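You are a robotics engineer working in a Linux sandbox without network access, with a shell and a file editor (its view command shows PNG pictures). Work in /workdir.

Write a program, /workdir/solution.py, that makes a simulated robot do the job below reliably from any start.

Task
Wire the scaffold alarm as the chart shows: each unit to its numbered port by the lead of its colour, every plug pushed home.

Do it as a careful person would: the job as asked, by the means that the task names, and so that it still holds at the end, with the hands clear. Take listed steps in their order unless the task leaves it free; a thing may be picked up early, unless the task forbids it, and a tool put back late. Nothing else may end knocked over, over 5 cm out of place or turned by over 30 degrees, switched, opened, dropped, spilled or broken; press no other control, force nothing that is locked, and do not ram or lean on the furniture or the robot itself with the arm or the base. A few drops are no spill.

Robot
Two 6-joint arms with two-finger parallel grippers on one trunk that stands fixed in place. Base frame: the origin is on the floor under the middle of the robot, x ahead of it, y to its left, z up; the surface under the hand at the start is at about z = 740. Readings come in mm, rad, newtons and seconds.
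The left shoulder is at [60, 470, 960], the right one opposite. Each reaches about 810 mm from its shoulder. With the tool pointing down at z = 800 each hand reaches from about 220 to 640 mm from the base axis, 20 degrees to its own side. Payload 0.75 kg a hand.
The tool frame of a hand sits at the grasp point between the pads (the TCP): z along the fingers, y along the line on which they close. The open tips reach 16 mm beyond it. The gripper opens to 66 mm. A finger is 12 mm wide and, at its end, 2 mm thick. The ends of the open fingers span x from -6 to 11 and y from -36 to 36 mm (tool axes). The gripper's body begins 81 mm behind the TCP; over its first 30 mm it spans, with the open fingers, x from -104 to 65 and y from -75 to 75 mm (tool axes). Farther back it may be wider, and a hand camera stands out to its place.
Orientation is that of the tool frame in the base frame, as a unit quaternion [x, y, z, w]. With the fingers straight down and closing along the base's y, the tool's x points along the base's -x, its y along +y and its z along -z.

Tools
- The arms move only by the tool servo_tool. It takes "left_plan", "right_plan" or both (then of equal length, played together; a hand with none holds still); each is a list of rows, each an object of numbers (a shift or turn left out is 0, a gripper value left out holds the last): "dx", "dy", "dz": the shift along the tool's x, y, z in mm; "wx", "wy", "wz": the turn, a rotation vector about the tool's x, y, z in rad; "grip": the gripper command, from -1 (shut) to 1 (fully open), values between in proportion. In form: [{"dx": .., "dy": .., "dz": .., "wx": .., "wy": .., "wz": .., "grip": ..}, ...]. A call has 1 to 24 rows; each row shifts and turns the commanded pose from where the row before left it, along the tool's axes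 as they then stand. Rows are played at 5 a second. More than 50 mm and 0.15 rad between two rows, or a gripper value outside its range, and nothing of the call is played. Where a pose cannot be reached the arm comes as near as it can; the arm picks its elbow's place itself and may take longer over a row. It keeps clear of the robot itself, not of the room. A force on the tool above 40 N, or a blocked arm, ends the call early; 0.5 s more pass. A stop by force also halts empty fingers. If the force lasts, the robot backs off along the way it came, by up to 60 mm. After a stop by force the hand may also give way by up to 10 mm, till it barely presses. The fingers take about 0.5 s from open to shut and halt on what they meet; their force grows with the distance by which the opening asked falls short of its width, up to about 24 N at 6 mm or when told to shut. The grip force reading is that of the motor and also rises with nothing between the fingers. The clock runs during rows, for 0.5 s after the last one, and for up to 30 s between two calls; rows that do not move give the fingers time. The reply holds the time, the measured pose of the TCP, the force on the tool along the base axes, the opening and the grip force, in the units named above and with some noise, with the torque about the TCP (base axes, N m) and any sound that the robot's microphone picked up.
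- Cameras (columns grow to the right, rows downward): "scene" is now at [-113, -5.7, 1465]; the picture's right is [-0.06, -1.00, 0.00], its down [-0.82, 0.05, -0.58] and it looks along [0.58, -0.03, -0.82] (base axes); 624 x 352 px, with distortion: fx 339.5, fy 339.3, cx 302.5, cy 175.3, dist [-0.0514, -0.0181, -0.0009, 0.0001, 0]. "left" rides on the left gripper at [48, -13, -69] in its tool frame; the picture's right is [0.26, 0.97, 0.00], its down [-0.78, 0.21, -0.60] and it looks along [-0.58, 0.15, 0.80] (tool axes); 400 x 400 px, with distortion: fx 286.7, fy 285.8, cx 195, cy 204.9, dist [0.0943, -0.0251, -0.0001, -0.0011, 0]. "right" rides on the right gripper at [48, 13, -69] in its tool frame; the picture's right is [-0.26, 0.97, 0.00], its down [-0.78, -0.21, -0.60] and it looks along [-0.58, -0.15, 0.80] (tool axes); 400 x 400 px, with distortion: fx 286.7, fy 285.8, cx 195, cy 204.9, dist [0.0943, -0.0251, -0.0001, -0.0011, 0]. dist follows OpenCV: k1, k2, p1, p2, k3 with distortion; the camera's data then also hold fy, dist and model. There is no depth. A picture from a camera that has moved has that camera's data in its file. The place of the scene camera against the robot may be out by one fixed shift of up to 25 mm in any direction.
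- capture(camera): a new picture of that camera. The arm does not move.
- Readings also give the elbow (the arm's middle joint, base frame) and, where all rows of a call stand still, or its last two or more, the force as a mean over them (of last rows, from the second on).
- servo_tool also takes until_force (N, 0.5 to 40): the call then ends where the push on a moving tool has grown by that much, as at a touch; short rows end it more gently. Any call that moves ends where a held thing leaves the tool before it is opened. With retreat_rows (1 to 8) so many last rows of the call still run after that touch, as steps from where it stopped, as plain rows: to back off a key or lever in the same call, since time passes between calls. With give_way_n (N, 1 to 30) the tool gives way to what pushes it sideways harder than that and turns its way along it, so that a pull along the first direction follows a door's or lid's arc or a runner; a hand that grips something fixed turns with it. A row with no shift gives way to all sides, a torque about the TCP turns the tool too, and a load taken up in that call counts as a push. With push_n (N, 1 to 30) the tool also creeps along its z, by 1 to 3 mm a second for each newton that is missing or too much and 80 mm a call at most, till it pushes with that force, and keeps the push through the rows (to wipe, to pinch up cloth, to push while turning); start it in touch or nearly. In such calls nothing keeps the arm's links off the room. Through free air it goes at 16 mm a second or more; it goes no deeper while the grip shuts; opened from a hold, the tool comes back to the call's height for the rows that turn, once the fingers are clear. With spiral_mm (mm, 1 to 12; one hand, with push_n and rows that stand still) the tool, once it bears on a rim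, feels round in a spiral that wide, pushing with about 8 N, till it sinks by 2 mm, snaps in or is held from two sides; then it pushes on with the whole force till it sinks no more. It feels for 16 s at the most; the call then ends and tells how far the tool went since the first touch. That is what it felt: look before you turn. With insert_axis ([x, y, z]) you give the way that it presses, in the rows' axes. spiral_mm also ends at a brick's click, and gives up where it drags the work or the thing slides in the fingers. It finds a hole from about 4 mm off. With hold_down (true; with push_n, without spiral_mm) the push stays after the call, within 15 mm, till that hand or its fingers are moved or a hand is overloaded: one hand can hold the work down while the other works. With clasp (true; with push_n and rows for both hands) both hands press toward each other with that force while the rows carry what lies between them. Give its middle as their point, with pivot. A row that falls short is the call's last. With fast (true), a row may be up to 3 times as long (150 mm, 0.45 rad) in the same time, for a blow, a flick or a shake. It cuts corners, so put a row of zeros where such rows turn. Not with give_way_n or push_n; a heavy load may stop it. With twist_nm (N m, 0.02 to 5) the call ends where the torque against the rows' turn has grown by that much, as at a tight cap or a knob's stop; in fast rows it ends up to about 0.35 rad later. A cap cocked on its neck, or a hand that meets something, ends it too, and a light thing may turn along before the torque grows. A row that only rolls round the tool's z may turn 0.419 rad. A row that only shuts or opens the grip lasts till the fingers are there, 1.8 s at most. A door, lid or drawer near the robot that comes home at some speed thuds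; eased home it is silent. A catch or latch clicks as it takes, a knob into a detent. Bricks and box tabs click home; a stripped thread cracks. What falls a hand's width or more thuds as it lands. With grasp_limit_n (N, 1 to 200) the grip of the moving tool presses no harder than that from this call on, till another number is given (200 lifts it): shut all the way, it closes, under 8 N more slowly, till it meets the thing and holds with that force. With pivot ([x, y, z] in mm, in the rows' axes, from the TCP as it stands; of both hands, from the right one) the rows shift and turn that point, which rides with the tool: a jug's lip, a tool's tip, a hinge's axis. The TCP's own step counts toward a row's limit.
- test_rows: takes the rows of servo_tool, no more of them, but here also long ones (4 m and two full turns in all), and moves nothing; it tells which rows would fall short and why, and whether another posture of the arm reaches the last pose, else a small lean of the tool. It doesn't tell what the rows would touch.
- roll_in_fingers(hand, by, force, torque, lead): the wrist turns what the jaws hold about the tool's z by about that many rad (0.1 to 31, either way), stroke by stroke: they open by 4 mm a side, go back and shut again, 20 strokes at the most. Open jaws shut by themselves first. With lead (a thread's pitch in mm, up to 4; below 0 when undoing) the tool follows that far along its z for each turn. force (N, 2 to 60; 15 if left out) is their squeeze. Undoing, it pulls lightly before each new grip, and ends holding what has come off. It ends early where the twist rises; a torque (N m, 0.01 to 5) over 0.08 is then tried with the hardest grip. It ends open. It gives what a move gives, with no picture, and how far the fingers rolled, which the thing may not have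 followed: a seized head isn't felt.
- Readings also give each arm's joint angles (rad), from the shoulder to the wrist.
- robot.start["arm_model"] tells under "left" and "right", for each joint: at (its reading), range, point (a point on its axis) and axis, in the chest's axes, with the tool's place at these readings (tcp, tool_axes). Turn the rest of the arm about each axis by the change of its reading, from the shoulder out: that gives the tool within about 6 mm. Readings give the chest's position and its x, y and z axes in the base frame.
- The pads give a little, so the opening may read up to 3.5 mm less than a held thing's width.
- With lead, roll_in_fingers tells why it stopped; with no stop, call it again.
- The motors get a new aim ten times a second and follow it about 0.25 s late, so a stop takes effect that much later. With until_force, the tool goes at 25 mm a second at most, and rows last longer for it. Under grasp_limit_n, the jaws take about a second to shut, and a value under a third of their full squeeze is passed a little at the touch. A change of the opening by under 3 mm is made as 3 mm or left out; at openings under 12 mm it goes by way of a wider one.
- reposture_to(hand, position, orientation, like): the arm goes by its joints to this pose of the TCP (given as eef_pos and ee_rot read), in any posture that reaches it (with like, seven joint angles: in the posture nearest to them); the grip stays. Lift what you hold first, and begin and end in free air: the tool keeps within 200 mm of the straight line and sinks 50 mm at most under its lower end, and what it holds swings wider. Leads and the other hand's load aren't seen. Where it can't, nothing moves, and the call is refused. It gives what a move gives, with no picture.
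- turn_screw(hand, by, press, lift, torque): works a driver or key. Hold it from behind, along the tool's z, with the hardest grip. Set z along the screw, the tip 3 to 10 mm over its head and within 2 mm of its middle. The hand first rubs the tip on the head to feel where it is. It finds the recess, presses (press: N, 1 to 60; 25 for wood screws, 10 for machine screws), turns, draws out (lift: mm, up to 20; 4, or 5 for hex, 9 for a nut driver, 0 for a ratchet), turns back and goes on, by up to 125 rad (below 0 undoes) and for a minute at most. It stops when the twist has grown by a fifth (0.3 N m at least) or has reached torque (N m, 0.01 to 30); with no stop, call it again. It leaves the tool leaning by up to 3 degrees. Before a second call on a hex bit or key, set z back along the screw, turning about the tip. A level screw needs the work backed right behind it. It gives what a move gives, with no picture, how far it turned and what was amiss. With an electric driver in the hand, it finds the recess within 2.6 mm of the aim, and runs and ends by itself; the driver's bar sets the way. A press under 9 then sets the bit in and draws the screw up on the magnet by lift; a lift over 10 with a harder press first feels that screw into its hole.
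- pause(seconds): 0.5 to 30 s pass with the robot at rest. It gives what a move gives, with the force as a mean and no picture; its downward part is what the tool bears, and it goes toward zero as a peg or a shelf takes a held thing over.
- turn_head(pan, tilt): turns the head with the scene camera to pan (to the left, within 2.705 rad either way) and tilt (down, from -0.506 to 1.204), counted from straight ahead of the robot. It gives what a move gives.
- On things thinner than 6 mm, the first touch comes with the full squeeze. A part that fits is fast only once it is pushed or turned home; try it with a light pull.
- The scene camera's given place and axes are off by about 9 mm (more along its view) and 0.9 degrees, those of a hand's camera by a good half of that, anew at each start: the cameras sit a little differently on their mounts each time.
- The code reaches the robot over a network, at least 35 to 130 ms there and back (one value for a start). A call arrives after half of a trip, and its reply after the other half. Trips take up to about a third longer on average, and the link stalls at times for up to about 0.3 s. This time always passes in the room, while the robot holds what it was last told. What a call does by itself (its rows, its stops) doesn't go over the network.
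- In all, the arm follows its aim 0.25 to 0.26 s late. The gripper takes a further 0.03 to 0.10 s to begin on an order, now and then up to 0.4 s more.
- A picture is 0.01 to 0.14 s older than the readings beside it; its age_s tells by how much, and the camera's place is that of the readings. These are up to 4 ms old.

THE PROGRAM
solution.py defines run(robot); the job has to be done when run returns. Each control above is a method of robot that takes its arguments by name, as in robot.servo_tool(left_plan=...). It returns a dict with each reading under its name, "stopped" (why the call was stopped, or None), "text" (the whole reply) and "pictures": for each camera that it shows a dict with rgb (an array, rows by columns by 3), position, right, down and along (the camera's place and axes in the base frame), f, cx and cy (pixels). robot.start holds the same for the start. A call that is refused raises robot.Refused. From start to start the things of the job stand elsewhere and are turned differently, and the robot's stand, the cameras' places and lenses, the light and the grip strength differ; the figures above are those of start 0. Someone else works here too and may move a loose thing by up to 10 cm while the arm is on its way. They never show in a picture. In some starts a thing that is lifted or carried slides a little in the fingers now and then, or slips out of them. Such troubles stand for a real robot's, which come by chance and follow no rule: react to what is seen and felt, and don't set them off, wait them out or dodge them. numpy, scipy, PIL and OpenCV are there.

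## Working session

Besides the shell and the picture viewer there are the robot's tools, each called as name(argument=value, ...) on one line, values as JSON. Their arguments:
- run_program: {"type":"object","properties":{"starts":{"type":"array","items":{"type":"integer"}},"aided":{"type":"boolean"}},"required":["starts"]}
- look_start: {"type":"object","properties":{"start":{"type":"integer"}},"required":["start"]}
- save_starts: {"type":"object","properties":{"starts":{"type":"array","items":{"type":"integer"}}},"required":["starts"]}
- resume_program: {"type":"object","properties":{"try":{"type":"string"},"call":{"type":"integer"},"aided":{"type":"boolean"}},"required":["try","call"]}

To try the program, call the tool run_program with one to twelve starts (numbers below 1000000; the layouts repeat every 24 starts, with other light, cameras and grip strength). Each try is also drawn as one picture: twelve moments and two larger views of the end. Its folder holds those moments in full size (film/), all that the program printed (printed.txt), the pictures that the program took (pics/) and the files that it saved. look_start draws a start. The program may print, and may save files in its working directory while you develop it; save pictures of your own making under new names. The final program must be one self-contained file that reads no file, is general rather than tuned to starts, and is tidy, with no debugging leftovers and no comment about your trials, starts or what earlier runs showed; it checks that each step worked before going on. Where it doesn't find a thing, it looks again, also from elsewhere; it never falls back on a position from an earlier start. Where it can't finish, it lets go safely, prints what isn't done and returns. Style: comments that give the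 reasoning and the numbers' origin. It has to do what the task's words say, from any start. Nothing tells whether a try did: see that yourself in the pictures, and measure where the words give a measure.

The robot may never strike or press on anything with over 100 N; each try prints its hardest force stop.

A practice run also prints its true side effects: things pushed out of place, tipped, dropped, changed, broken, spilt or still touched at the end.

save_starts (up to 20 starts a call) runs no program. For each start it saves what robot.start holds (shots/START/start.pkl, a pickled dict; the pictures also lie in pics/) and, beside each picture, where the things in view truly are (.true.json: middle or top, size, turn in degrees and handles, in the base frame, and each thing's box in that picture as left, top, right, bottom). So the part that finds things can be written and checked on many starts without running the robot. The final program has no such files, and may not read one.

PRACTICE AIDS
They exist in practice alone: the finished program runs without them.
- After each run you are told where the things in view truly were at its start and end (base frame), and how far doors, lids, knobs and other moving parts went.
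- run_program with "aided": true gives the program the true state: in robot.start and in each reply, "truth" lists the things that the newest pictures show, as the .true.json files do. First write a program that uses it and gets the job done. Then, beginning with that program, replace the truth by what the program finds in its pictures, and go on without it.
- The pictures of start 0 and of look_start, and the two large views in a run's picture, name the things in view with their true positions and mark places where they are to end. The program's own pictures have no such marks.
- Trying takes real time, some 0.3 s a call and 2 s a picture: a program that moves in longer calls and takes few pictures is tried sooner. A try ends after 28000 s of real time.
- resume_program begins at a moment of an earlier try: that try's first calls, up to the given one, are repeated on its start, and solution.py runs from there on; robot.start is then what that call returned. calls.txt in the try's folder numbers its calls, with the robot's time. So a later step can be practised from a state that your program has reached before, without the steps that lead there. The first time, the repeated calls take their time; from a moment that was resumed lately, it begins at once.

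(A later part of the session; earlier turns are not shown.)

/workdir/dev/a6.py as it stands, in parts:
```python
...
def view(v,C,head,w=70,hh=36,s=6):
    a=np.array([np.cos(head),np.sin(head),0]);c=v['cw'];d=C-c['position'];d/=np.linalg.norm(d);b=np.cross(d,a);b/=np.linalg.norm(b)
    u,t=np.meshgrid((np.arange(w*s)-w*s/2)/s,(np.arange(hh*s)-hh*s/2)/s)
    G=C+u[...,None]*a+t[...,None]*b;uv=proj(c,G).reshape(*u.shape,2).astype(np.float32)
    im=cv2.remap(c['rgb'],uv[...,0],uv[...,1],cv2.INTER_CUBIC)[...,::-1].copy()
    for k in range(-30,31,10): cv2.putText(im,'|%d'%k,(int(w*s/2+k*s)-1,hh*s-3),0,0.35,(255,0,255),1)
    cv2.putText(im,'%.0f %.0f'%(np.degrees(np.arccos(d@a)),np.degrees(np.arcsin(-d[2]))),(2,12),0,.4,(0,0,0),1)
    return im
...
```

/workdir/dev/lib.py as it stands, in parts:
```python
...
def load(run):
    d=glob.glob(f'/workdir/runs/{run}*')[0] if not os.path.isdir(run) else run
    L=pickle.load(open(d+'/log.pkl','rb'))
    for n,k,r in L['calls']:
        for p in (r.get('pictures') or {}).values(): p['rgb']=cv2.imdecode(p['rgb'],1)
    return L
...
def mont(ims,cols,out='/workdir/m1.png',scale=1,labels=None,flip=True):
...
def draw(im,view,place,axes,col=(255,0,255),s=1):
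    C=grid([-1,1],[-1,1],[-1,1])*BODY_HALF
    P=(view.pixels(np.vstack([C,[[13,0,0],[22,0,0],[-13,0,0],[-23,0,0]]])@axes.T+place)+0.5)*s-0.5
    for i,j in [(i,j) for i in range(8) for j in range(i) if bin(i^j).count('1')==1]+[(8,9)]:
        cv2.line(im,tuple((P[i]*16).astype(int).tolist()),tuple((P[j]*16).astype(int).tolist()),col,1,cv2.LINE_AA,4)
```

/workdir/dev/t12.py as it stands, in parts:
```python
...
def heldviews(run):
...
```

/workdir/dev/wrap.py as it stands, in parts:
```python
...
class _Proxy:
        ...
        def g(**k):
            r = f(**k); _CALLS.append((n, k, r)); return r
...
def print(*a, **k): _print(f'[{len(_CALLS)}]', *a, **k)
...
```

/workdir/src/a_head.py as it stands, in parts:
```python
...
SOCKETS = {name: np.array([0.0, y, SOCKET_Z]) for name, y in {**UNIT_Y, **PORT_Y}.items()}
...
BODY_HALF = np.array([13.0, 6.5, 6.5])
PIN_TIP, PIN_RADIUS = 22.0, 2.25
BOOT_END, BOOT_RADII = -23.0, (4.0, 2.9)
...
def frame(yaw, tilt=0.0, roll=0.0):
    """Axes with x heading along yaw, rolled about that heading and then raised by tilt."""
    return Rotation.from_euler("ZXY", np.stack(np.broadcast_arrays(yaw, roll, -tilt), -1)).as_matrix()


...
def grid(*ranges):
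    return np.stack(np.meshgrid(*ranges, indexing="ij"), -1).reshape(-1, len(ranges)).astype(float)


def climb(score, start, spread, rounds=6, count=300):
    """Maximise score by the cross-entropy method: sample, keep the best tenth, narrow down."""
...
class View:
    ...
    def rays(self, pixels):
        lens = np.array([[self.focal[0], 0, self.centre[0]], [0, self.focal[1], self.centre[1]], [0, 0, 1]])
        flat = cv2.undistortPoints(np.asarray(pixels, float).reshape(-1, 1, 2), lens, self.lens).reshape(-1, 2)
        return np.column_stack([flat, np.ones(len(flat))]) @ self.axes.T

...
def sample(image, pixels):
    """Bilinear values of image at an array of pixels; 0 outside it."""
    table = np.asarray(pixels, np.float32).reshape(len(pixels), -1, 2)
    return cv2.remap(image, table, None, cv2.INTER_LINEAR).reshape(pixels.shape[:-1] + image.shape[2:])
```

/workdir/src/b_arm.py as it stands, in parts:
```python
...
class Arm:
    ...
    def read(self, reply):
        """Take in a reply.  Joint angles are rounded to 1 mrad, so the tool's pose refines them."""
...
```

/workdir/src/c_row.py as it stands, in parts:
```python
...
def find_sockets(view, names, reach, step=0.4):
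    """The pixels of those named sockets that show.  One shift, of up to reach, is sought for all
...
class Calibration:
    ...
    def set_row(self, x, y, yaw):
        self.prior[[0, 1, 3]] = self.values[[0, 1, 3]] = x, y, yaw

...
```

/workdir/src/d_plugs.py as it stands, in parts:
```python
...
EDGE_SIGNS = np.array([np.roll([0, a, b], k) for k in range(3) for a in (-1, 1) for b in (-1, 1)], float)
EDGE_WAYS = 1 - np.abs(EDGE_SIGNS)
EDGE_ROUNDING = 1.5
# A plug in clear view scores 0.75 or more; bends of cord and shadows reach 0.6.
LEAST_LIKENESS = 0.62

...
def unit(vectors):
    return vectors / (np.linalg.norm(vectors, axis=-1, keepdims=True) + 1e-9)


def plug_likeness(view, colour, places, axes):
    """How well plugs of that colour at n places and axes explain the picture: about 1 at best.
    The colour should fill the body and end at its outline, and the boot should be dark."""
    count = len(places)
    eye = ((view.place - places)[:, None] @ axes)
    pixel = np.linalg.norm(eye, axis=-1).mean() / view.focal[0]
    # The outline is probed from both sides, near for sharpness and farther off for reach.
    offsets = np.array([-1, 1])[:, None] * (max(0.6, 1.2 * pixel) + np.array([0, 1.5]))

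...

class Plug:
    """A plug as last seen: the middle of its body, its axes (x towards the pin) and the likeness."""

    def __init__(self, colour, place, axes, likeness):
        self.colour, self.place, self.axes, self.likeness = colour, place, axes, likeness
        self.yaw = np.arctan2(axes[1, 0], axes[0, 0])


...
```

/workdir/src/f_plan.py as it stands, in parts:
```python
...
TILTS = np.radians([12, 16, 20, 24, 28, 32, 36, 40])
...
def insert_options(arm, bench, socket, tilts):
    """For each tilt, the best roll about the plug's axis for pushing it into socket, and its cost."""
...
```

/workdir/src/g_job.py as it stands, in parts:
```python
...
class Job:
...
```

View /workdir/m1.png

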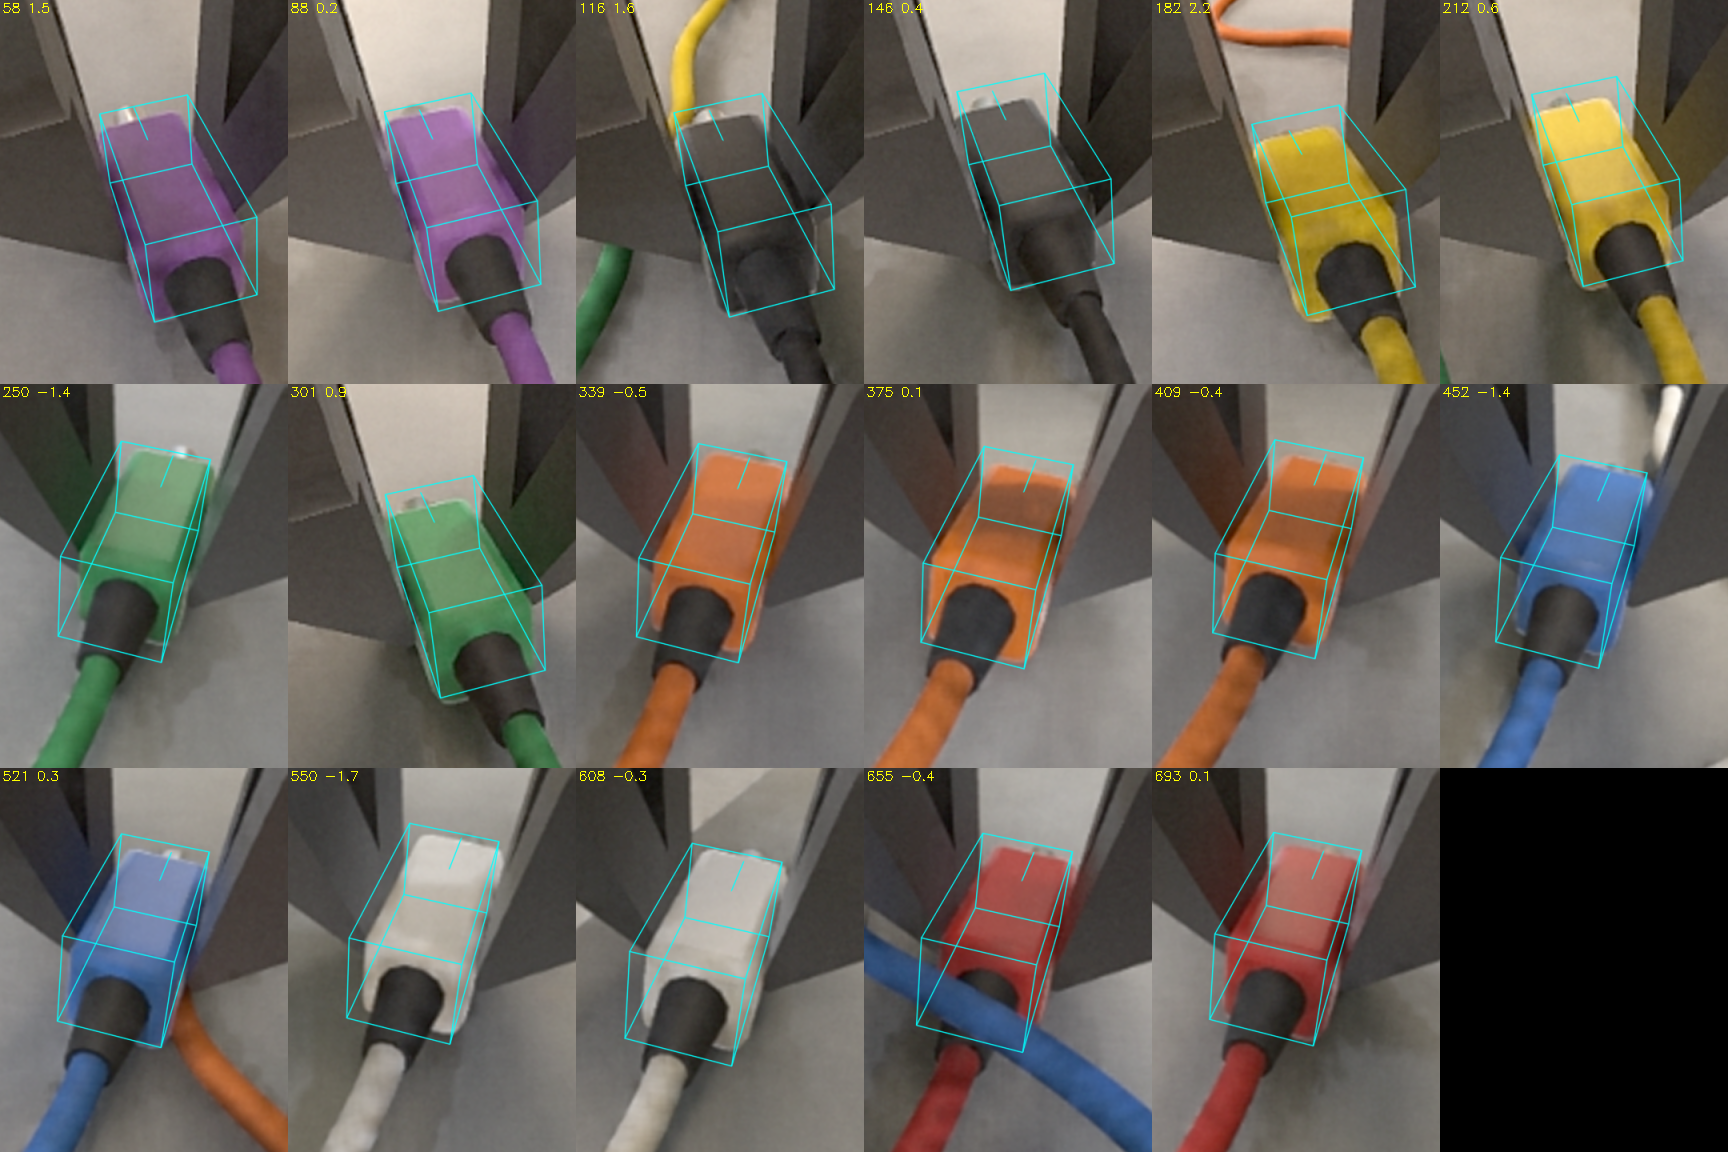

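```bash
cd /workdir && python3 - <<'E'
s=open('src/d_plugs.py').read()
a=s.index('def plug_likeness');b=s.index('class Plug:')
new='''class Silhouettes:
    """How n plugs with these places and axes would show in a view.  Points are in a plug's axes."""

    def __init__(self, view, places, axes):
        self.view, self.places, self.axes = view, places, axes
        self.eye = (view.place - places)[:, None] @ axes
        pixel = np.linalg.norm(self.eye, axis=-1).mean() / view.focal[0]
        # An outline is probed from both sides, near for sharpness and farther off for reach.
        self.offsets = np.array([-1, 1])[:, None] * max(0.4, 1.2 * pixel) * np.array([1, min(2.5, 1 + 1.25 / pixel)])

    def look(self, image, points):
        """The image's values at n sets of points, and how far each is in clear view."""
        points = np.broadcast_to(points, (len(self.places),) + points.shape[1:])
        placed = points.reshape(len(points), -1, 3) @ self.axes.transpose(0, 2, 1) + self.places[:, None]
        pixels = self.view.pixels(placed).reshape(points.shape[:-1] + (2,))
        return sample(image, pixels), sample(self.view.clear, pixels)

    def step(self, image, points, outward):
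        """The image's value just inside the outline less that just outside, and how clear the view is."""
        values, seen = self.look(image, points[..., None, None, :] + outward[..., None, None, :] * self.offsets[..., None])
        return values[:, :, :, 0] - values[:, :, :, 1], seen.min(3)

    def body(self):
        """Five points on each edge of the body, their outward ways, and each edge's share of the outline."""
        core = BODY_HALF - EDGE_ROUNDING
        middles = EDGE_SIGNS * core
        sight = unit(self.eye - middles)
        across = np.cross(EDGE_WAYS, sight)
        outward = unit(across) * np.sign((across * EDGE_SIGNS).sum(-1, keepdims=True))
        along = (EDGE_WAYS * core)[:, None] * np.linspace(-0.9, 0.9, 5)[:, None]
        # An edge is on the outline when just one of its faces is turned to the camera.
        shares = ((sight * EDGE_SIGNS > 0).sum(-1) == 1) * (EDGE_WAYS @ core) * np.linalg.norm(across, axis=-1)
        return (middles + outward * EDGE_ROUNDING)[:, :, None] + along, outward[:, :, None], shares

    def boot(self):
        """Points on both flanks of the boot, and their outward ways."""
        radii = np.interp(BOOT_PROBES, [BOOT_END, -BODY_HALF[0]], BOOT_RADII[::-1])
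        outward = unit(np.cross(X, self.eye))[:, :, None] * np.array([-1, 1])[:, None, None]
        return np.outer(BOOT_PROBES, X) + outward * radii[:, None], outward

    def collar(self):
        """Points on the arc in which the boot meets the body, and their outward ways."""
        angles = np.arctan2(self.eye[..., 2], self.eye[..., 1])[..., None] + np.linspace(-1, 1, 5)
        outward = np.stack([0 * angles, np.cos(angles), np.sin(angles)], -1)
        return outward * BOOT_RADII[0] - X * BODY_HALF[0], outward

    def shown(self, along):
        """How far points on the axis are clear of the body, which hides its farther end."""
        slope = np.abs(self.eye[:, :, 1:]).max(-1) / np.maximum((along - self.eye[:, :, 0]) * np.sign(along), 1e-3)
        return np.clip((slope * (np.abs(along) - BODY_HALF[0]) - 4.5) / 2, 0.02, 1)


def plug_likeness(view, colour, places, axes):
    """How well plugs of that colour at n places and axes explain the picture: about 1 at best.
    The colour should fill the body and end at its outline, and the boot should be dark."""
    plugs = Silhouettes(view, places, axes)

    def mean(values, seen, weights):
        """A weighted mean in which what is hidden counts as half right."""
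        weights = np.broadcast_to(weights, values.shape).reshape(len(places), -1)
        return ((values * seen + 0.35 * (1 - seen)).reshape(weights.shape) * weights).sum(1) / (weights.sum(1) + 1e-6)

    def brightness(along):
        values, seen = plugs.look(view.paint["light"], np.outer(along, X)[None])
        return (values * seen * plugs.shown(along)).sum(1) / (plugs.shown(along).sum(1) + 0.5)

    points, outward, shares = plugs.body()
    outline = mean(*plugs.step(view.paint[colour], points, outward), shares[..., None, None])
    filling = mean(*plugs.look(view.paint[colour], grid([-5, 0, 5, 9], [-3, 3], [-1, 4])[None]), 1.0)
    # The dark boot and the bright pin tell the ends apart.
    boot = mean(*plugs.step(view.paint["black"], *plugs.boot()), plugs.shown(BOOT_PROBES)[:, None, :, None])
    ends = brightness(PIN_PROBES) - brightness(BOOT_PROBES)
    return 0.65 * outline + 0.15 * filling + 0.15 * boot + 0.12 * ends


'''
s=s[:a]+new+s[b:]
s=s.replace("EDGE_ROUNDING = 1.5\n","EDGE_ROUNDING = 1.5\nBOOT_PROBES, PIN_PROBES = np.linspace(-21.5, -15, 4), np.linspace(15, 20, 3)\n")
s+='''

def fit_held(view, plug, doubt):
    """Where a plug between the fingers is, given a guess and how far that may be out along the
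    plug's own axes and in pitch.  In the fingers' shade colours mislead, so any sharp change along
    the outline counts."""
    image = np.log(cv2.GaussianBlur(view.rgb, (0, 0), 0.7) + 25)
    image = 2 * image - 1.2 * image.mean(2, keepdims=True)

    def placed(values):
        return plug.place + values[:, :3] @ plug.axes.T, plug.axes @ frame(0.0, values[:, 3])

    def sharpness(values):
        plugs = Silhouettes(view, *placed(values))

        def edges(points, outward):
            return np.tanh(np.linalg.norm(plugs.step(image, points, outward)[0].mean(2), axis=-1) / 0.7) @ [0.65, 0.35]

        points, outward, shares = plugs.body()
        shares = np.minimum(shares, 5.0)
        body = (edges(points, outward) * shares).sum(1) / shares.sum(1)
        return 0.65 * body + 0.15 * edges(*plugs.boot()).mean(1) + 0.2 * edges(*plugs.collar())[:, 0]

    def score(values):
        return sharpness(values) - 0.03 * np.linalg.norm(values / doubt, axis=1)

    best, _ = max((climb(score, np.zeros(4), np.multiply(doubt, spread), 7, count) for spread, count in ((0.3, 150), (1.0, 600))),
                  key=lambda fit: fit[1])
    places, axes = placed(best[None])
    return Plug(plug.colour, places[0], axes[0], sharpness(best[None])[0])
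'''
open('src/d_plugs.py','w').write(s)
E
cat > dev/t13.py <<'E'
__name__='x'
exec(open('dev/t12.py').read())
H=heldviews(sys.argv[1]);ims=[];lab=[]
for v in H:
    c,col,sock,p,a,dz=v.held;P,R=v.meta['tool'];t=time.time()
    if v.meta['call']==c+1:
        a=a/np.linalg.norm(a);A=np.column_stack([a,Y,np.cross(a,Y)]);g=Plug(col,P+R@p+dz*Z,R@A,0);doubt=[3,1,0.8,0.04];print(col,sock)
    else: g=Plug(col,P+R@hp,R@hA,0);doubt=[4,0.7,3,0.15]
    f=fit_held(v,g,doubt);hp,hA=(f.place-P)@R,R.T@f.axes
    pin=f.place+f.axes[:,0]*PIN_TIP-SOCKETS[sock]
    s=find_sockets(v,[sock],5) if np.linalg.norm(pin)<30 else {}
    v.clear[:]=1;s=find_sockets(v,[sock],5) if -30<pin[0]<-12 else {}
    if s: r=v.rays(s[sock])[0];off=(v.place-r*v.place[0]/r[0]-SOCKETS[sock])[1:]
    print('  ',v.meta['call'],'shift',((f.place-g.place)@g.axes).round(1),'pitch',round(np.degrees(np.arcsin((f.axes[:,0])@g.axes[:,2])),1),'pinshift',((f.place+f.axes[:,0]*22-g.place-g.axes[:,0]*22)@g.axes).round(1),round(f.likeness,2),*(['pin',pin.round(1)] if np.linalg.norm(pin)<30 else []),*(['sock',off.round(1)] if s else []))
    im=cv2.resize(np.clip(v.rgb,0,255).astype(np.uint8),None,fx=3,fy=3,interpolation=cv2.INTER_CUBIC)
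    im=(255*(im/255.)**0.7).astype(np.uint8)
    draw(im,v,f.place,f.axes,(0,255,255),3);ims.append(im[240:680,400:760]);lab.append(v.meta['call'])
print(time.time()-t)
mont(ims[0:72:2],9,scale=0.55,labels=lab[0:72:2])
E
python3 dev/t13.py 011 | tr -s ' '
```

```text
purple port 7
 59 shift [-0.9 1.1 -1. ] pitch -0.9 pinshift [-0.9 1.1 -1.3] 0.61
 62 shift [ 0.8 -0.2 -0.8] pitch -0.4 pinshift [ 0.8 -0.2 -1. ] 0.68 pin [-23.8 2.1 2.7] sock [0.6 0. ]
 74 shift [ 0.7 -0.3 -0.8] pitch 0.2 pinshift [ 0.7 -0.3 -0.8] 0.67 pin [10.4 0.7 -2.5]
purple CAMERA
 89 shift [ 0. 1. -0.7] pitch -0.9 pinshift [ 0. 1. -1.1] 0.6
 91 shift [ 1.1 -0.1 -1. ] pitch -0.1 pinshift [ 1.1 -0.1 -1. ] 0.66 pin [-23.8 -1.7 -1.9] sock [-0.1 -0.1]
 103 shift [-0.4 -0.1 -0. ] pitch 0.1 pinshift [-0.4 -0.1 -0. ] 0.62 pin [10.1 -0. -2.4]
black port 8
 117 shift [ 0.5 1.7 -0.8] pitch -2.5 pinshift [ 0.4 1.7 -1.8] 0.36
 120 shift [-0.5 -0. -0.6] pitch -1.7 pinshift [-0.5 -0. -1.3] 0.43 pin [-24.1 1.7 -1.7] sock [ 0.7 -0. ]
 131 shift [ 0.3 -0. -0.2] pitch -2.1 pinshift [ 0.3 -0. -1. ] 0.36 pin [ 8.7 1.5 -2.5]
black LAMP
 147 shift [-4.9 0.2 -0.1] pitch 0.7 pinshift [-4.9 0.2 0.1] 0.37
 150 shift [-0.2 0. 0.1] pitch -0.3 pinshift [-0.2 0. -0. ] 0.46 pin [-27.8 0.6 -0.2] sock [ 0.3 -0.8]
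 157 shift [ 0.7 0.3 -2. ] pitch 14.8 pinshift [-0. 0.3 3.6] 0.47 pin [-5.9 2.4 2.4]
 159 shift [ 0.7 -0.1 -0.8] pitch 1.0 pinshift [ 0.7 -0.1 -0.4] 0.52 pin [-21.9 1.1 5.3] sock [-0.6 -1.2]
 170 shift [ 0.7 -0.1 0.2] pitch 1.1 pinshift [ 0.7 -0.1 0.6] 0.47 pin [4.6 1.7 6.4]
yellow port 6
 183 shift [-0.4 1. -1.9] pitch -0.3 pinshift [-0.4 1. -2. ] 0.81
 186 shift [ 1.2 -0.2 -0.8] pitch 0.2 pinshift [ 1.2 -0.2 -0.7] 0.84 pin [-22.6 2.1 0.1] sock [0.4 0.2]
 198 shift [ 0.5 -0. -0.2] pitch 0.6 pinshift [ 0.5 -0. 0. ] 0.81 pin [10.9 0.8 -0.8]
yellow GATE
 213 shift [-1. 1. -1.4] pitch -1.6 pinshift [-1. 1. -2.] 0.75
 216 shift [ 1.2 -0.1 -0.6] pitch 1.6 pinshift [ 1.2 -0.1 -0. ] 0.82 pin [-24. -0.1 -2.8] sock [ 0.1 -0.5]
 228 shift [ 0.1 -0.1 -0.1] pitch 1.4 pinshift [ 0.1 -0.1 0.5] 0.81 pin [10.1 0.2 -1.3]
green port 4
 251 shift [ 2.3 -0.8 -1.2] pitch -1.0 pinshift [ 2.3 -0.8 -1.6] 0.59
 254 shift [ 1.8 0.2 -1.5] pitch 0.6 pinshift [ 1.8 0.2 -1.3] 0.67 pin [-20.7 0.1 -1.6] sock [-0.2 -0. ]
 261 shift [ 0.1 0. -0.1] pitch -0.2 pinshift [ 0.1 0. -0.2] 0.66 pin [ 2. -6.4 -7.9]
 263 shift [0. 0. 0.] pitch 0.0 pinshift [-0. -0. 0.] 0.67 pin [-12.4 -2.5 -1.1] sock [-0.4 0.2]
 274 shift [ 0.1 0. -0.2] pitch -0.3 pinshift [ 0.1 0. -0.3] 0.64 pin [11.2 0.2 -2.5]
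green MOTION
 302 shift [-0.7 0.7 -2.1] pitch -1.5 pinshift [-0.7 0.7 -2.7] 0.62
 305 shift [ 0.8 -0. -0.8] pitch 0.1 pinshift [ 0.8 -0. -0.8] 0.69 pin [-24.9 -2.3 -2.3] sock [0.1 0.1]
 312 shift [ 0.1 -0. -0.2] pitch -0.2 pinshift [ 0.1 -0. -0.2] 0.65 pin [ 1.6 2.7 -3.4]
 314 shift [0. 0. 0.] pitch -0.0 pinshift [ 0. -0. -0.] 0.68 pin [-18.1 -1.9 -6.8] sock [-0.1 -0.6]
 326 shift [ 0.2 -0. -0.1] pitch -0.1 pinshift [ 0.2 -0. -0.2] 0.63 pin [10.6 0.3 -2.3]
orange port 2
 340 shift [ 0.8 -1.1 -0.4] pitch -0.5 pinshift [ 0.8 -1.1 -0.6] 0.77
 343 shift [ 1.1 0.4 -1.2] pitch -0.5 pinshift [ 1.1 0.4 -1.4] 0.78 pin [-23.1 -1.8 -1.2] sock [-0.3 0.2]
orange port 2
 376 shift [ 0.2 -0.3 -0.8] pitch -5.4 pinshift [ 0.1 -0.3 -2.9] 0.82
 378 shift [ 0.1 -0. -0.3] pitch -1.6 pinshift [ 0.1 -0. -1. ] 0.79 pin [-24.5 0. -3.1] sock [-0.3 0.3]
orange port 2
 410 shift [ 0.9 -0.5 -1. ] pitch -4.9 pinshift [ 0.8 -0.5 -2.9] 0.8
 412 shift [ 0.2 -0. -0.3] pitch -1.3 pinshift [ 0.2 -0. -0.8] 0.76 pin [-24.2 -0.2 -6.7] sock [-0.4 0.5]
 419 shift [ 0.2 -0. -0.2] pitch -0.3 pinshift [ 0.2 -0. -0.4] 0.76 pin [ 1.8 -2.3 -6.3]
 421 shift [0. 0. 0.] pitch 0.0 pinshift [-0. 0. 0.] 0.75 pin [-20.1 1.8 -10.9] sock [-0.3 0.3]
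blue port 5
 453 shift [ 1.4 -1.4 -0.6] pitch -0.8 pinshift [ 1.4 -1.4 -0.9] 0.68
 456 shift [ 0.1 0.1 -0.3] pitch -0.7 pinshift [ 0.1 0.1 -0.6] 0.74 pin [-23.9 1.5 -5.3] sock [0.1 0.2]
 463 shift [-0. 0. -0.1] pitch 0.0 pinshift [-0. 0. -0.1] 0.7 pin [ 0.8 -2. -3.3]
 465 shift [ 0.1 0. -0. ] pitch 0.2 pinshift [0.1 0. 0.1] 0.71 pin [-16.5 2.3 -14.8] sock [-0. 0.2]
 472 shift [ 0. 0. -0.1] pitch 0.1 pinshift [ 0. 0. -0.] 0.7 pin [ 1.7 -1.9 -1.9]
 474 shift [ 0.1 -0. -0. ] pitch 0.5 pinshift [ 0.1 -0. 0.2] 0.71 pin [-16.2 0.9 -13.3] sock [-0.4 0.4]
 481 shift [-0. 0. 0.] pitch 0.1 pinshift [-0. 0. 0.] 0.7 pin [ 0.7 -3.8 -8.6]
 483 shift [0. 0. 0.] pitch 0.0 pinshift [-0. -0. 0.] 0.71 pin [-16.2 1.2 -14.9] sock [-0.3 0.2]
 495 shift [ 0.6 0.4 -0.5] pitch 2.6 pinshift [0.6 0.4 0.4] 0.71 pin [10.6 0. -1.5]
blue KEYPAD
 522 shift [-0.9 -0.7 -0.8] pitch -0.2 pinshift [-0.9 -0.7 -0.9] 0.7
 525 shift [ 0.9 0.2 -0.9] pitch -0.1 pinshift [ 0.9 0.2 -0.9] 0.75 pin [-23.4 0.7 -2.3] sock [-0.5 -0.1]
 537 shift [-0.1 0. -0.5] pitch 2.6 pinshift [-0.1 0. 0.5] 0.71 pin [ 9.1 0.2 -1.2]
white port 3
 551 shift [ 0.9 -1.2 -0.7] pitch -1.0 pinshift [ 0.9 -1.2 -1. ] 0.71
 554 shift [0. 0. 0.1] pitch 0.3 pinshift [0. 0. 0.2] 0.6 pin [-24.5 -2.7 -3. ] sock [-0.3 0.3]
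 561 shift [ 0.4 -0. 0.2] pitch 3.1 pinshift [ 0.3 -0. 1.4] 0.67 pin [ 0.6 -1.4 -0.5]
 563 shift [ 0. -0. -0.] pitch 0.2 pinshift [ 0. -0. 0.1] 0.61 pin [-16.6 0.1 -2.1] sock [-0.5 0.1]
 570 shift [-0.2 0. -0.4] pitch -1.9 pinshift [-0.2 0. -1.1] 0.66 pin [ 1.2 -1.9 -0.1]
 572 shift [-0.2 -0.1 -0.7] pitch -2.1 pinshift [-0.2 -0.1 -1.5] 0.62 pin [-17. 0.2 -5.7] sock [-0.6 0.4]
 579 shift [ 0. 0. -0.1] pitch -0.5 pinshift [ 0. 0. -0.3] 0.62 pin [-0.2 -3.5 -9.1]
 581 shift [-0. -0. 0.] pitch 0.0 pinshift [-0. -0. 0.] 0.62 pin [-16.6 0. -5.7] sock [-0.4 -0. ]
 594 shift [0.1 0.1 0.7] pitch 5.6 pinshift [-0. 0.1 2.8] 0.67 pin [ 8.8 -0.4 0.6]
white SIREN
 609 shift [ 1.2 -1. -0.2] pitch -0.5 pinshift [ 1.2 -1. -0.3] 0.69
 612 shift [ 0. -0.1 -0.3] pitch 0.2 pinshift [ 0. -0.1 -0.2] 0.69 pin [-25.6 -0.2 -5.8] sock [-0.7 -0.4]
 619 shift [-0.3 0.1 0.3] pitch 5.4 pinshift [-0.4 0.1 2.3] 0.78 pin [ 0.6 -0.6 0.4]
 621 shift [ 0.1 -0.1 -0.1] pitch -0.4 pinshift [ 0.1 -0.1 -0.3] 0.7 pin [-17. 0.1 3.8] sock [-0.4 -0.2]
 632 shift [0.2 0. 0.3] pitch -0.9 pinshift [ 0.2 0. -0. ] 0.83 pin [ 7.7 -1.2 1.2]
red port 1
 656 shift [ 0.1 -1.3 -0.7] pitch -1.4 pinshift [ 0.1 -1.3 -1.2] 0.65
 659 shift [ 3.3 0.6 -2.2] pitch 0.3 pinshift [ 3.3 0.6 -2.1] 0.77 pin [-22.8 -1.5 -4.3] sock [-0.5 0.3]
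 666 shift [ 0.1 0. -0.2] pitch 0.0 pinshift [ 0.1 0. -0.2] 0.73 pin [ 2. -0.6 -4.1]
 668 shift [ 0.3 0. -0.2] pitch 0.5 pinshift [0.3 0. 0.1] 0.76 pin [-15. 1.3 -6.6] sock [-0.5 0. ]
 679 shift [ 0.2 0.1 -0.3] pitch 1.2 pinshift [0.2 0.1 0.2] 0.72 pin [11.1 0.4 -1.7]
red BATTERY
 694 shift [ 0.2 -0.8 -0.8] pitch -0.4 pinshift [ 0.2 -0.8 -0.9] 0.72
 697 shift [ 1.2 0. -0.6] pitch 1.1 pinshift [ 1.2 0. -0.2] 0.82 pin [-21.1 -0.7 -0. ] sock [-0.6 -0.9]
 707 shift [ 0.2 0.2 -0. ] pitch 2.2 pinshift [0.2 0.2 0.8] 0.79 pin [ 9. -0.3 0.2]
0.26183176040649414
```

View /workdir/m1.png

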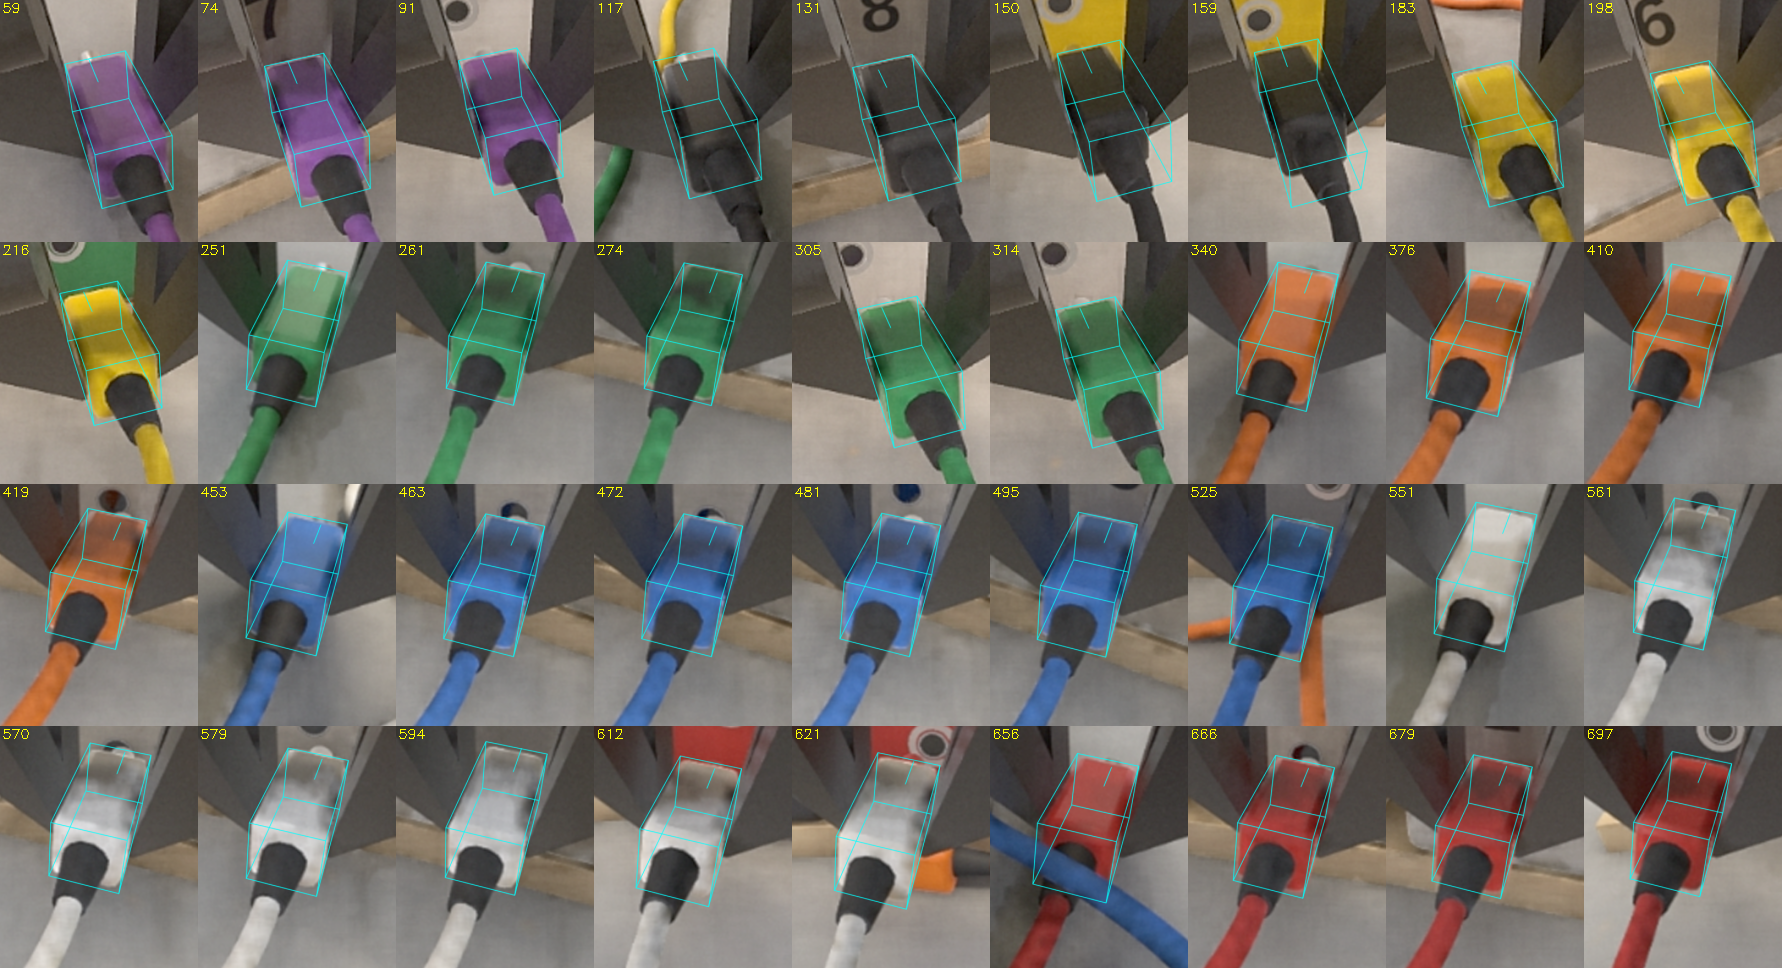

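```bash
cd /workdir && cat > dev/t14.py <<'E'
__name__='x'
exec(open('dev/t12.py').read())
H=heldviews('011');ims=[];lab=[]
seated=[74,103,131,170,198,228,274,326,495,537,594,632,679,707]
for v in H:
    if v.meta['call'] in seated:
        c,col,sock,p,a,dz=v.held;P,R=v.meta['tool']
        a=a/np.linalg.norm(a);A=R@np.column_stack([a,Y,np.cross(a,Y)])
        im=cv2.resize(np.clip(v.rgb,0,255).astype(np.uint8),None,fx=5,fy=5,interpolation=cv2.INTER_CUBIC)
        im=(255*(im/255.)**0.7).astype(np.uint8)
        pl=SOCKETS[sock]-13*X
        draw(im,v,pl,A,(0,255,255),5);cx,cy=(v.pixels(pl-3*X)*5).astype(int);ims.append(im[cy-270:cy+300,cx-220:cx+220]);lab.append(v.meta['call'])
        print(v.meta['call'],'plug in tool',((pl-P)@R).round(1),'prior',(p+dz*R[2]).round(1),'eye',((v.place-P)@R).round(1))
mont([ims[i] for i in (0,1,4,5,6,9,11,13)],4,scale=1,labels=[lab[i] for i in (0,1,4,5,6,9,11,13)])
E
python3 dev/t14.py
```

```text
74 plug in tool [ 5.7  0.1 12. ] prior [ 4.8  0.3 11.7] eye [ 44.7  14.9 -70.4]
103 plug in tool [ 4.   0.4 11.7] prior [ 3.6 -0.  11.8] eye [ 44.7  14.9 -70.4]
131 plug in tool [ 5.1  0.2 11.9] prior [ 4.8  0.  10.3] eye [ 44.7  14.9 -70.4]
170 plug in tool [ 2.3  0.6 11.9] prior [ 1.8 -0.1  9.4] eye [ 44.7  14.9 -70.4]
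198 plug in tool [ 7.2 -0.  11.4] prior [ 5.6  0.5 10. ] eye [ 44.7  14.9 -70.4]
228 plug in tool [ 1.1  0.5 12. ] prior [ 0.3 -0.1 12.1] eye [ 44.7  14.9 -70.4]
274 plug in tool [ 1.6 -0.7 11.9] prior [ 3.  -0.  10.1] eye [ 47.3 -12.  -68.8]
326 plug in tool [ 6.2  0.3 11.2] prior [ 4.4  0.  10.3] eye [ 44.7  14.9 -70.4]
495 plug in tool [ 2.8 -0.8 11.8] prior [ 3.5  0.2 11.8] eye [ 47.3 -12.  -68.8]
537 plug in tool [ 3.6 -0.3 11.1] prior [ 3.2  0.1 10.9] eye [ 47.3 -12.  -68.8]
594 plug in tool [ 1.7 -0.7 10.6] prior [2.8 0.  9.9] eye [ 47.3 -12.  -68.8]
632 plug in tool [ 3.8 -0.1 11. ] prior [ 5.8 -0.1  9.7] eye [ 47.3 -12.  -68.8]
679 plug in tool [ 3.4 -0.7 11.5] prior [ 4.4 -0.   9.2] eye [ 47.3 -12.  -68.8]
707 plug in tool [ 1.8 -0.3 12.1] prior [ 3.   0.  10.8] eye [ 47.3 -12.  -68.8]
```

View /workdir/m1.png

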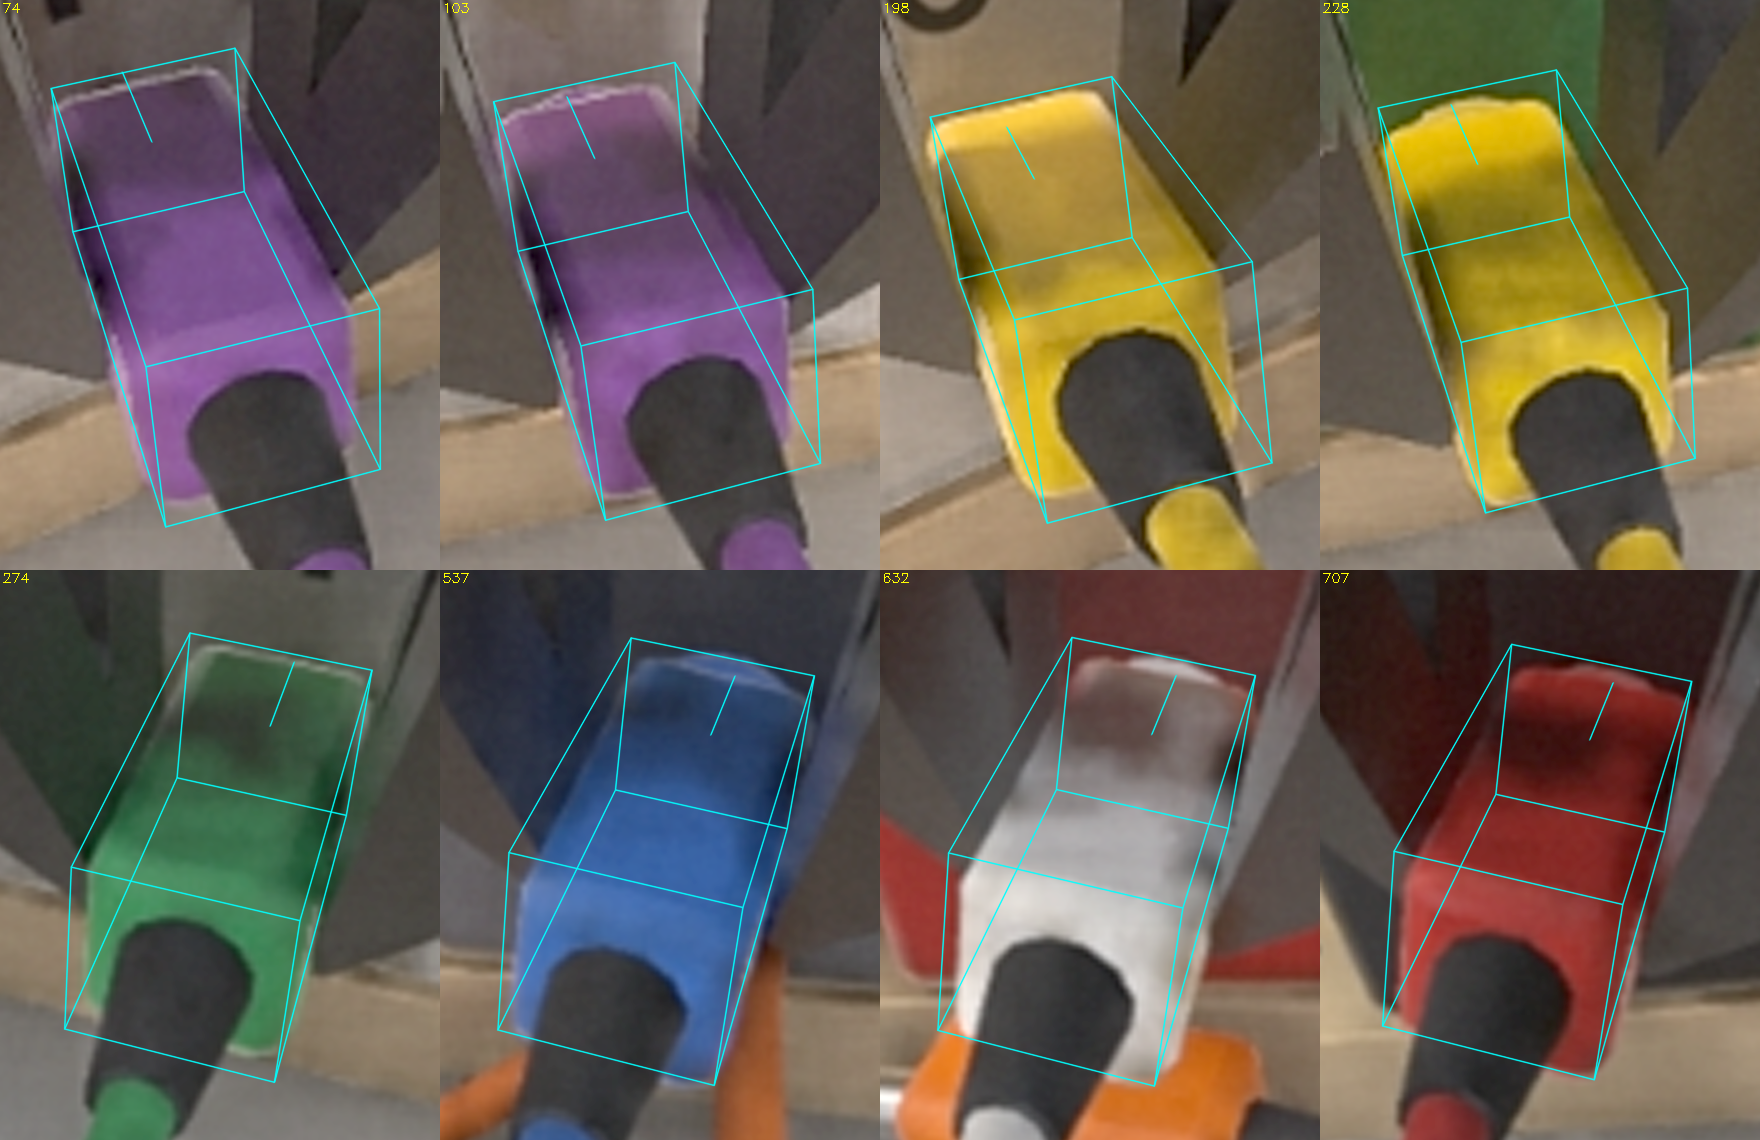

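```bash
cd /workdir && cat > dev/t15.py <<'E'
__name__='x'
exec(open('dev/t12.py').read())
H=heldviews('011')
seated=[74,103,198,228,274,326,495,537,594,632,679,707]
S=[]
for v in H:
    if v.meta['call'] in seated:
        c,col,sock,p,a,dz=v.held;P,R=v.meta['tool']
        a=a/np.linalg.norm(a);A=R@np.column_stack([a,Y,np.cross(a,Y)]);S.append((v,col,sock,A))
import itertools
def tot(hw,hl,r,b):
    global EDGE_ROUNDING,BOOT_RADII
    BODY_HALF[:]=hl,hw,hw;EDGE_ROUNDING=r;BOOT_RADII=(b,2.9);out=[]
    for v,col,sock,A in S:
        f=fit_held(v,Plug(col,SOCKETS[sock]-hl*X,A,0),[3,1.5,3,0.08]);out.append(np.r_[f.likeness,f.place+f.axes[:,0]*hl-SOCKETS[sock],np.degrees(f.axes[2,0])])
    out=np.array(out);print(hw,hl,r,b,out.mean(0).round(3).tolist(),out.std(0))
for hw,hl,r,b in [(6.5,13,1.5,4),(6.25,13,1.5,4),(6,13,1.5,4),(6,13,1,4),(6,13,2,4),(6,12.5,1.5,4),(6,12,1.5,4),(6,13,1.5,3.8),(6,13,1.5,4.2),(6.25,13,2,4)]: tot(hw,hl,r,b)
E
python3 dev/t15.py
```

```text
6.5 13 1.5 4 [0.717, 0.888, 0.008, -1.025, 0.817] [0.07 1.28 0.49 1.08 1.25]
6.25 13 1.5 4 [0.726, -0.023, -0.074, -0.334, 0.574] [0.07 1.32 0.65 1.07 1.36]
6 13 1.5 4 [0.726, -0.62, -0.339, 0.198, 0.56] [0.07 1.71 0.78 1.27 1.34]
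6 13 1 4 [0.723, -0.166, -0.241, -0.062, 0.717] [0.08 1.42 0.62 1.02 1.02]
6 13 2 4 [0.724, -1.089, -0.42, 0.672, 0.793] [0.07 1.82 0.89 1.39 1.19]
6 12.5 1.5 4 [0.728, -1.51, -0.399, 0.684, 1.842] [0.07 1.82 0.88 1.32 1.34]
6 12 1.5 4 [0.724, -2.513, -0.46, 0.822, 2.283] [0.07 1.81 0.94 1.51 2.3 ]
6 13 1.5 3.8 [0.729, -0.745, -0.342, 0.351, 0.305] [0.07 1.71 0.83 1.27 1.12]
6 13 1.5 4.2 [0.718, -0.52, -0.317, 0.148, 1.047] [0.08 1.6  0.75 1.25 1.35]
6.25 13 2 4 [0.728, -0.284, -0.243, -0.013, 0.855] [0.07 1.53 0.69 1.16 1.32]
```

```bash
cd /workdir && df -h . | tail -1; ls runs/011_start39/pics | head -8; du -sh runs; python3 - <<'E'
import sys;sys.argv=['x']
exec(open('dev/lib.py').read())
L=load('011');p=L['calls'][58][2]['pictures']['right']
im=cv2.imread('runs/011_start39/pics/059_right.png')[...,::-1];print(np.abs(im.astype(int)-p['rgb']).max())
rows={0:(535,-86),1:(598,48),2:(479,-59),3:(516,33),4:(535,-45),5:(533,-39),6:(506,-64),7:(492,13),8:(569,-8),9:(500,2),10:(524,-115),11:(574,-44),12:(506,14),13:(557,0),14:(527,-11),15:(503,24),16:(564,-5),17:(490,48),18:(439,-124),19:(580,54),20:(563,42),21:(553,64),22:(465,89),23:(453,122)}
class Rb: start=L['start']
job=Job(Rb)
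for k in (0,1,8,10,11,16,18,19,20,21,23):
    job.calibration.set_row(*rows[k],0);out=[]
    for nb in (0,1):
        o=''
        for s in SOCKETS:
            job.bench.seated=set(SOCKETS)-{s} if nb else set()
            c=[insert_options(a,job.bench,s,TILTS)[1] for a in job.arms]
            o+=' '+'/'.join(str(int(np.isfinite(x).sum())) for x in c)
        print(k,rows[k],nb,o)
E
```

```text
/dev/vda        252G  1.9G   80G   3% /
000_left.json
000_left.png
000_right.json
000_right.png
000_scene.json
000_scene.png
005_scene.json
005_scene.png
411M	runs[ WARN:0@1.112] global loadsave.cpp:275 findDecoder imread_('runs/011_start39/pics/059_right.png'): can't open/read file: check file path/integrity
Traceback (most recent call last):
  File "<stdin>", line 4, in <module>
TypeError: 'NoneType' object is not subscriptable
```

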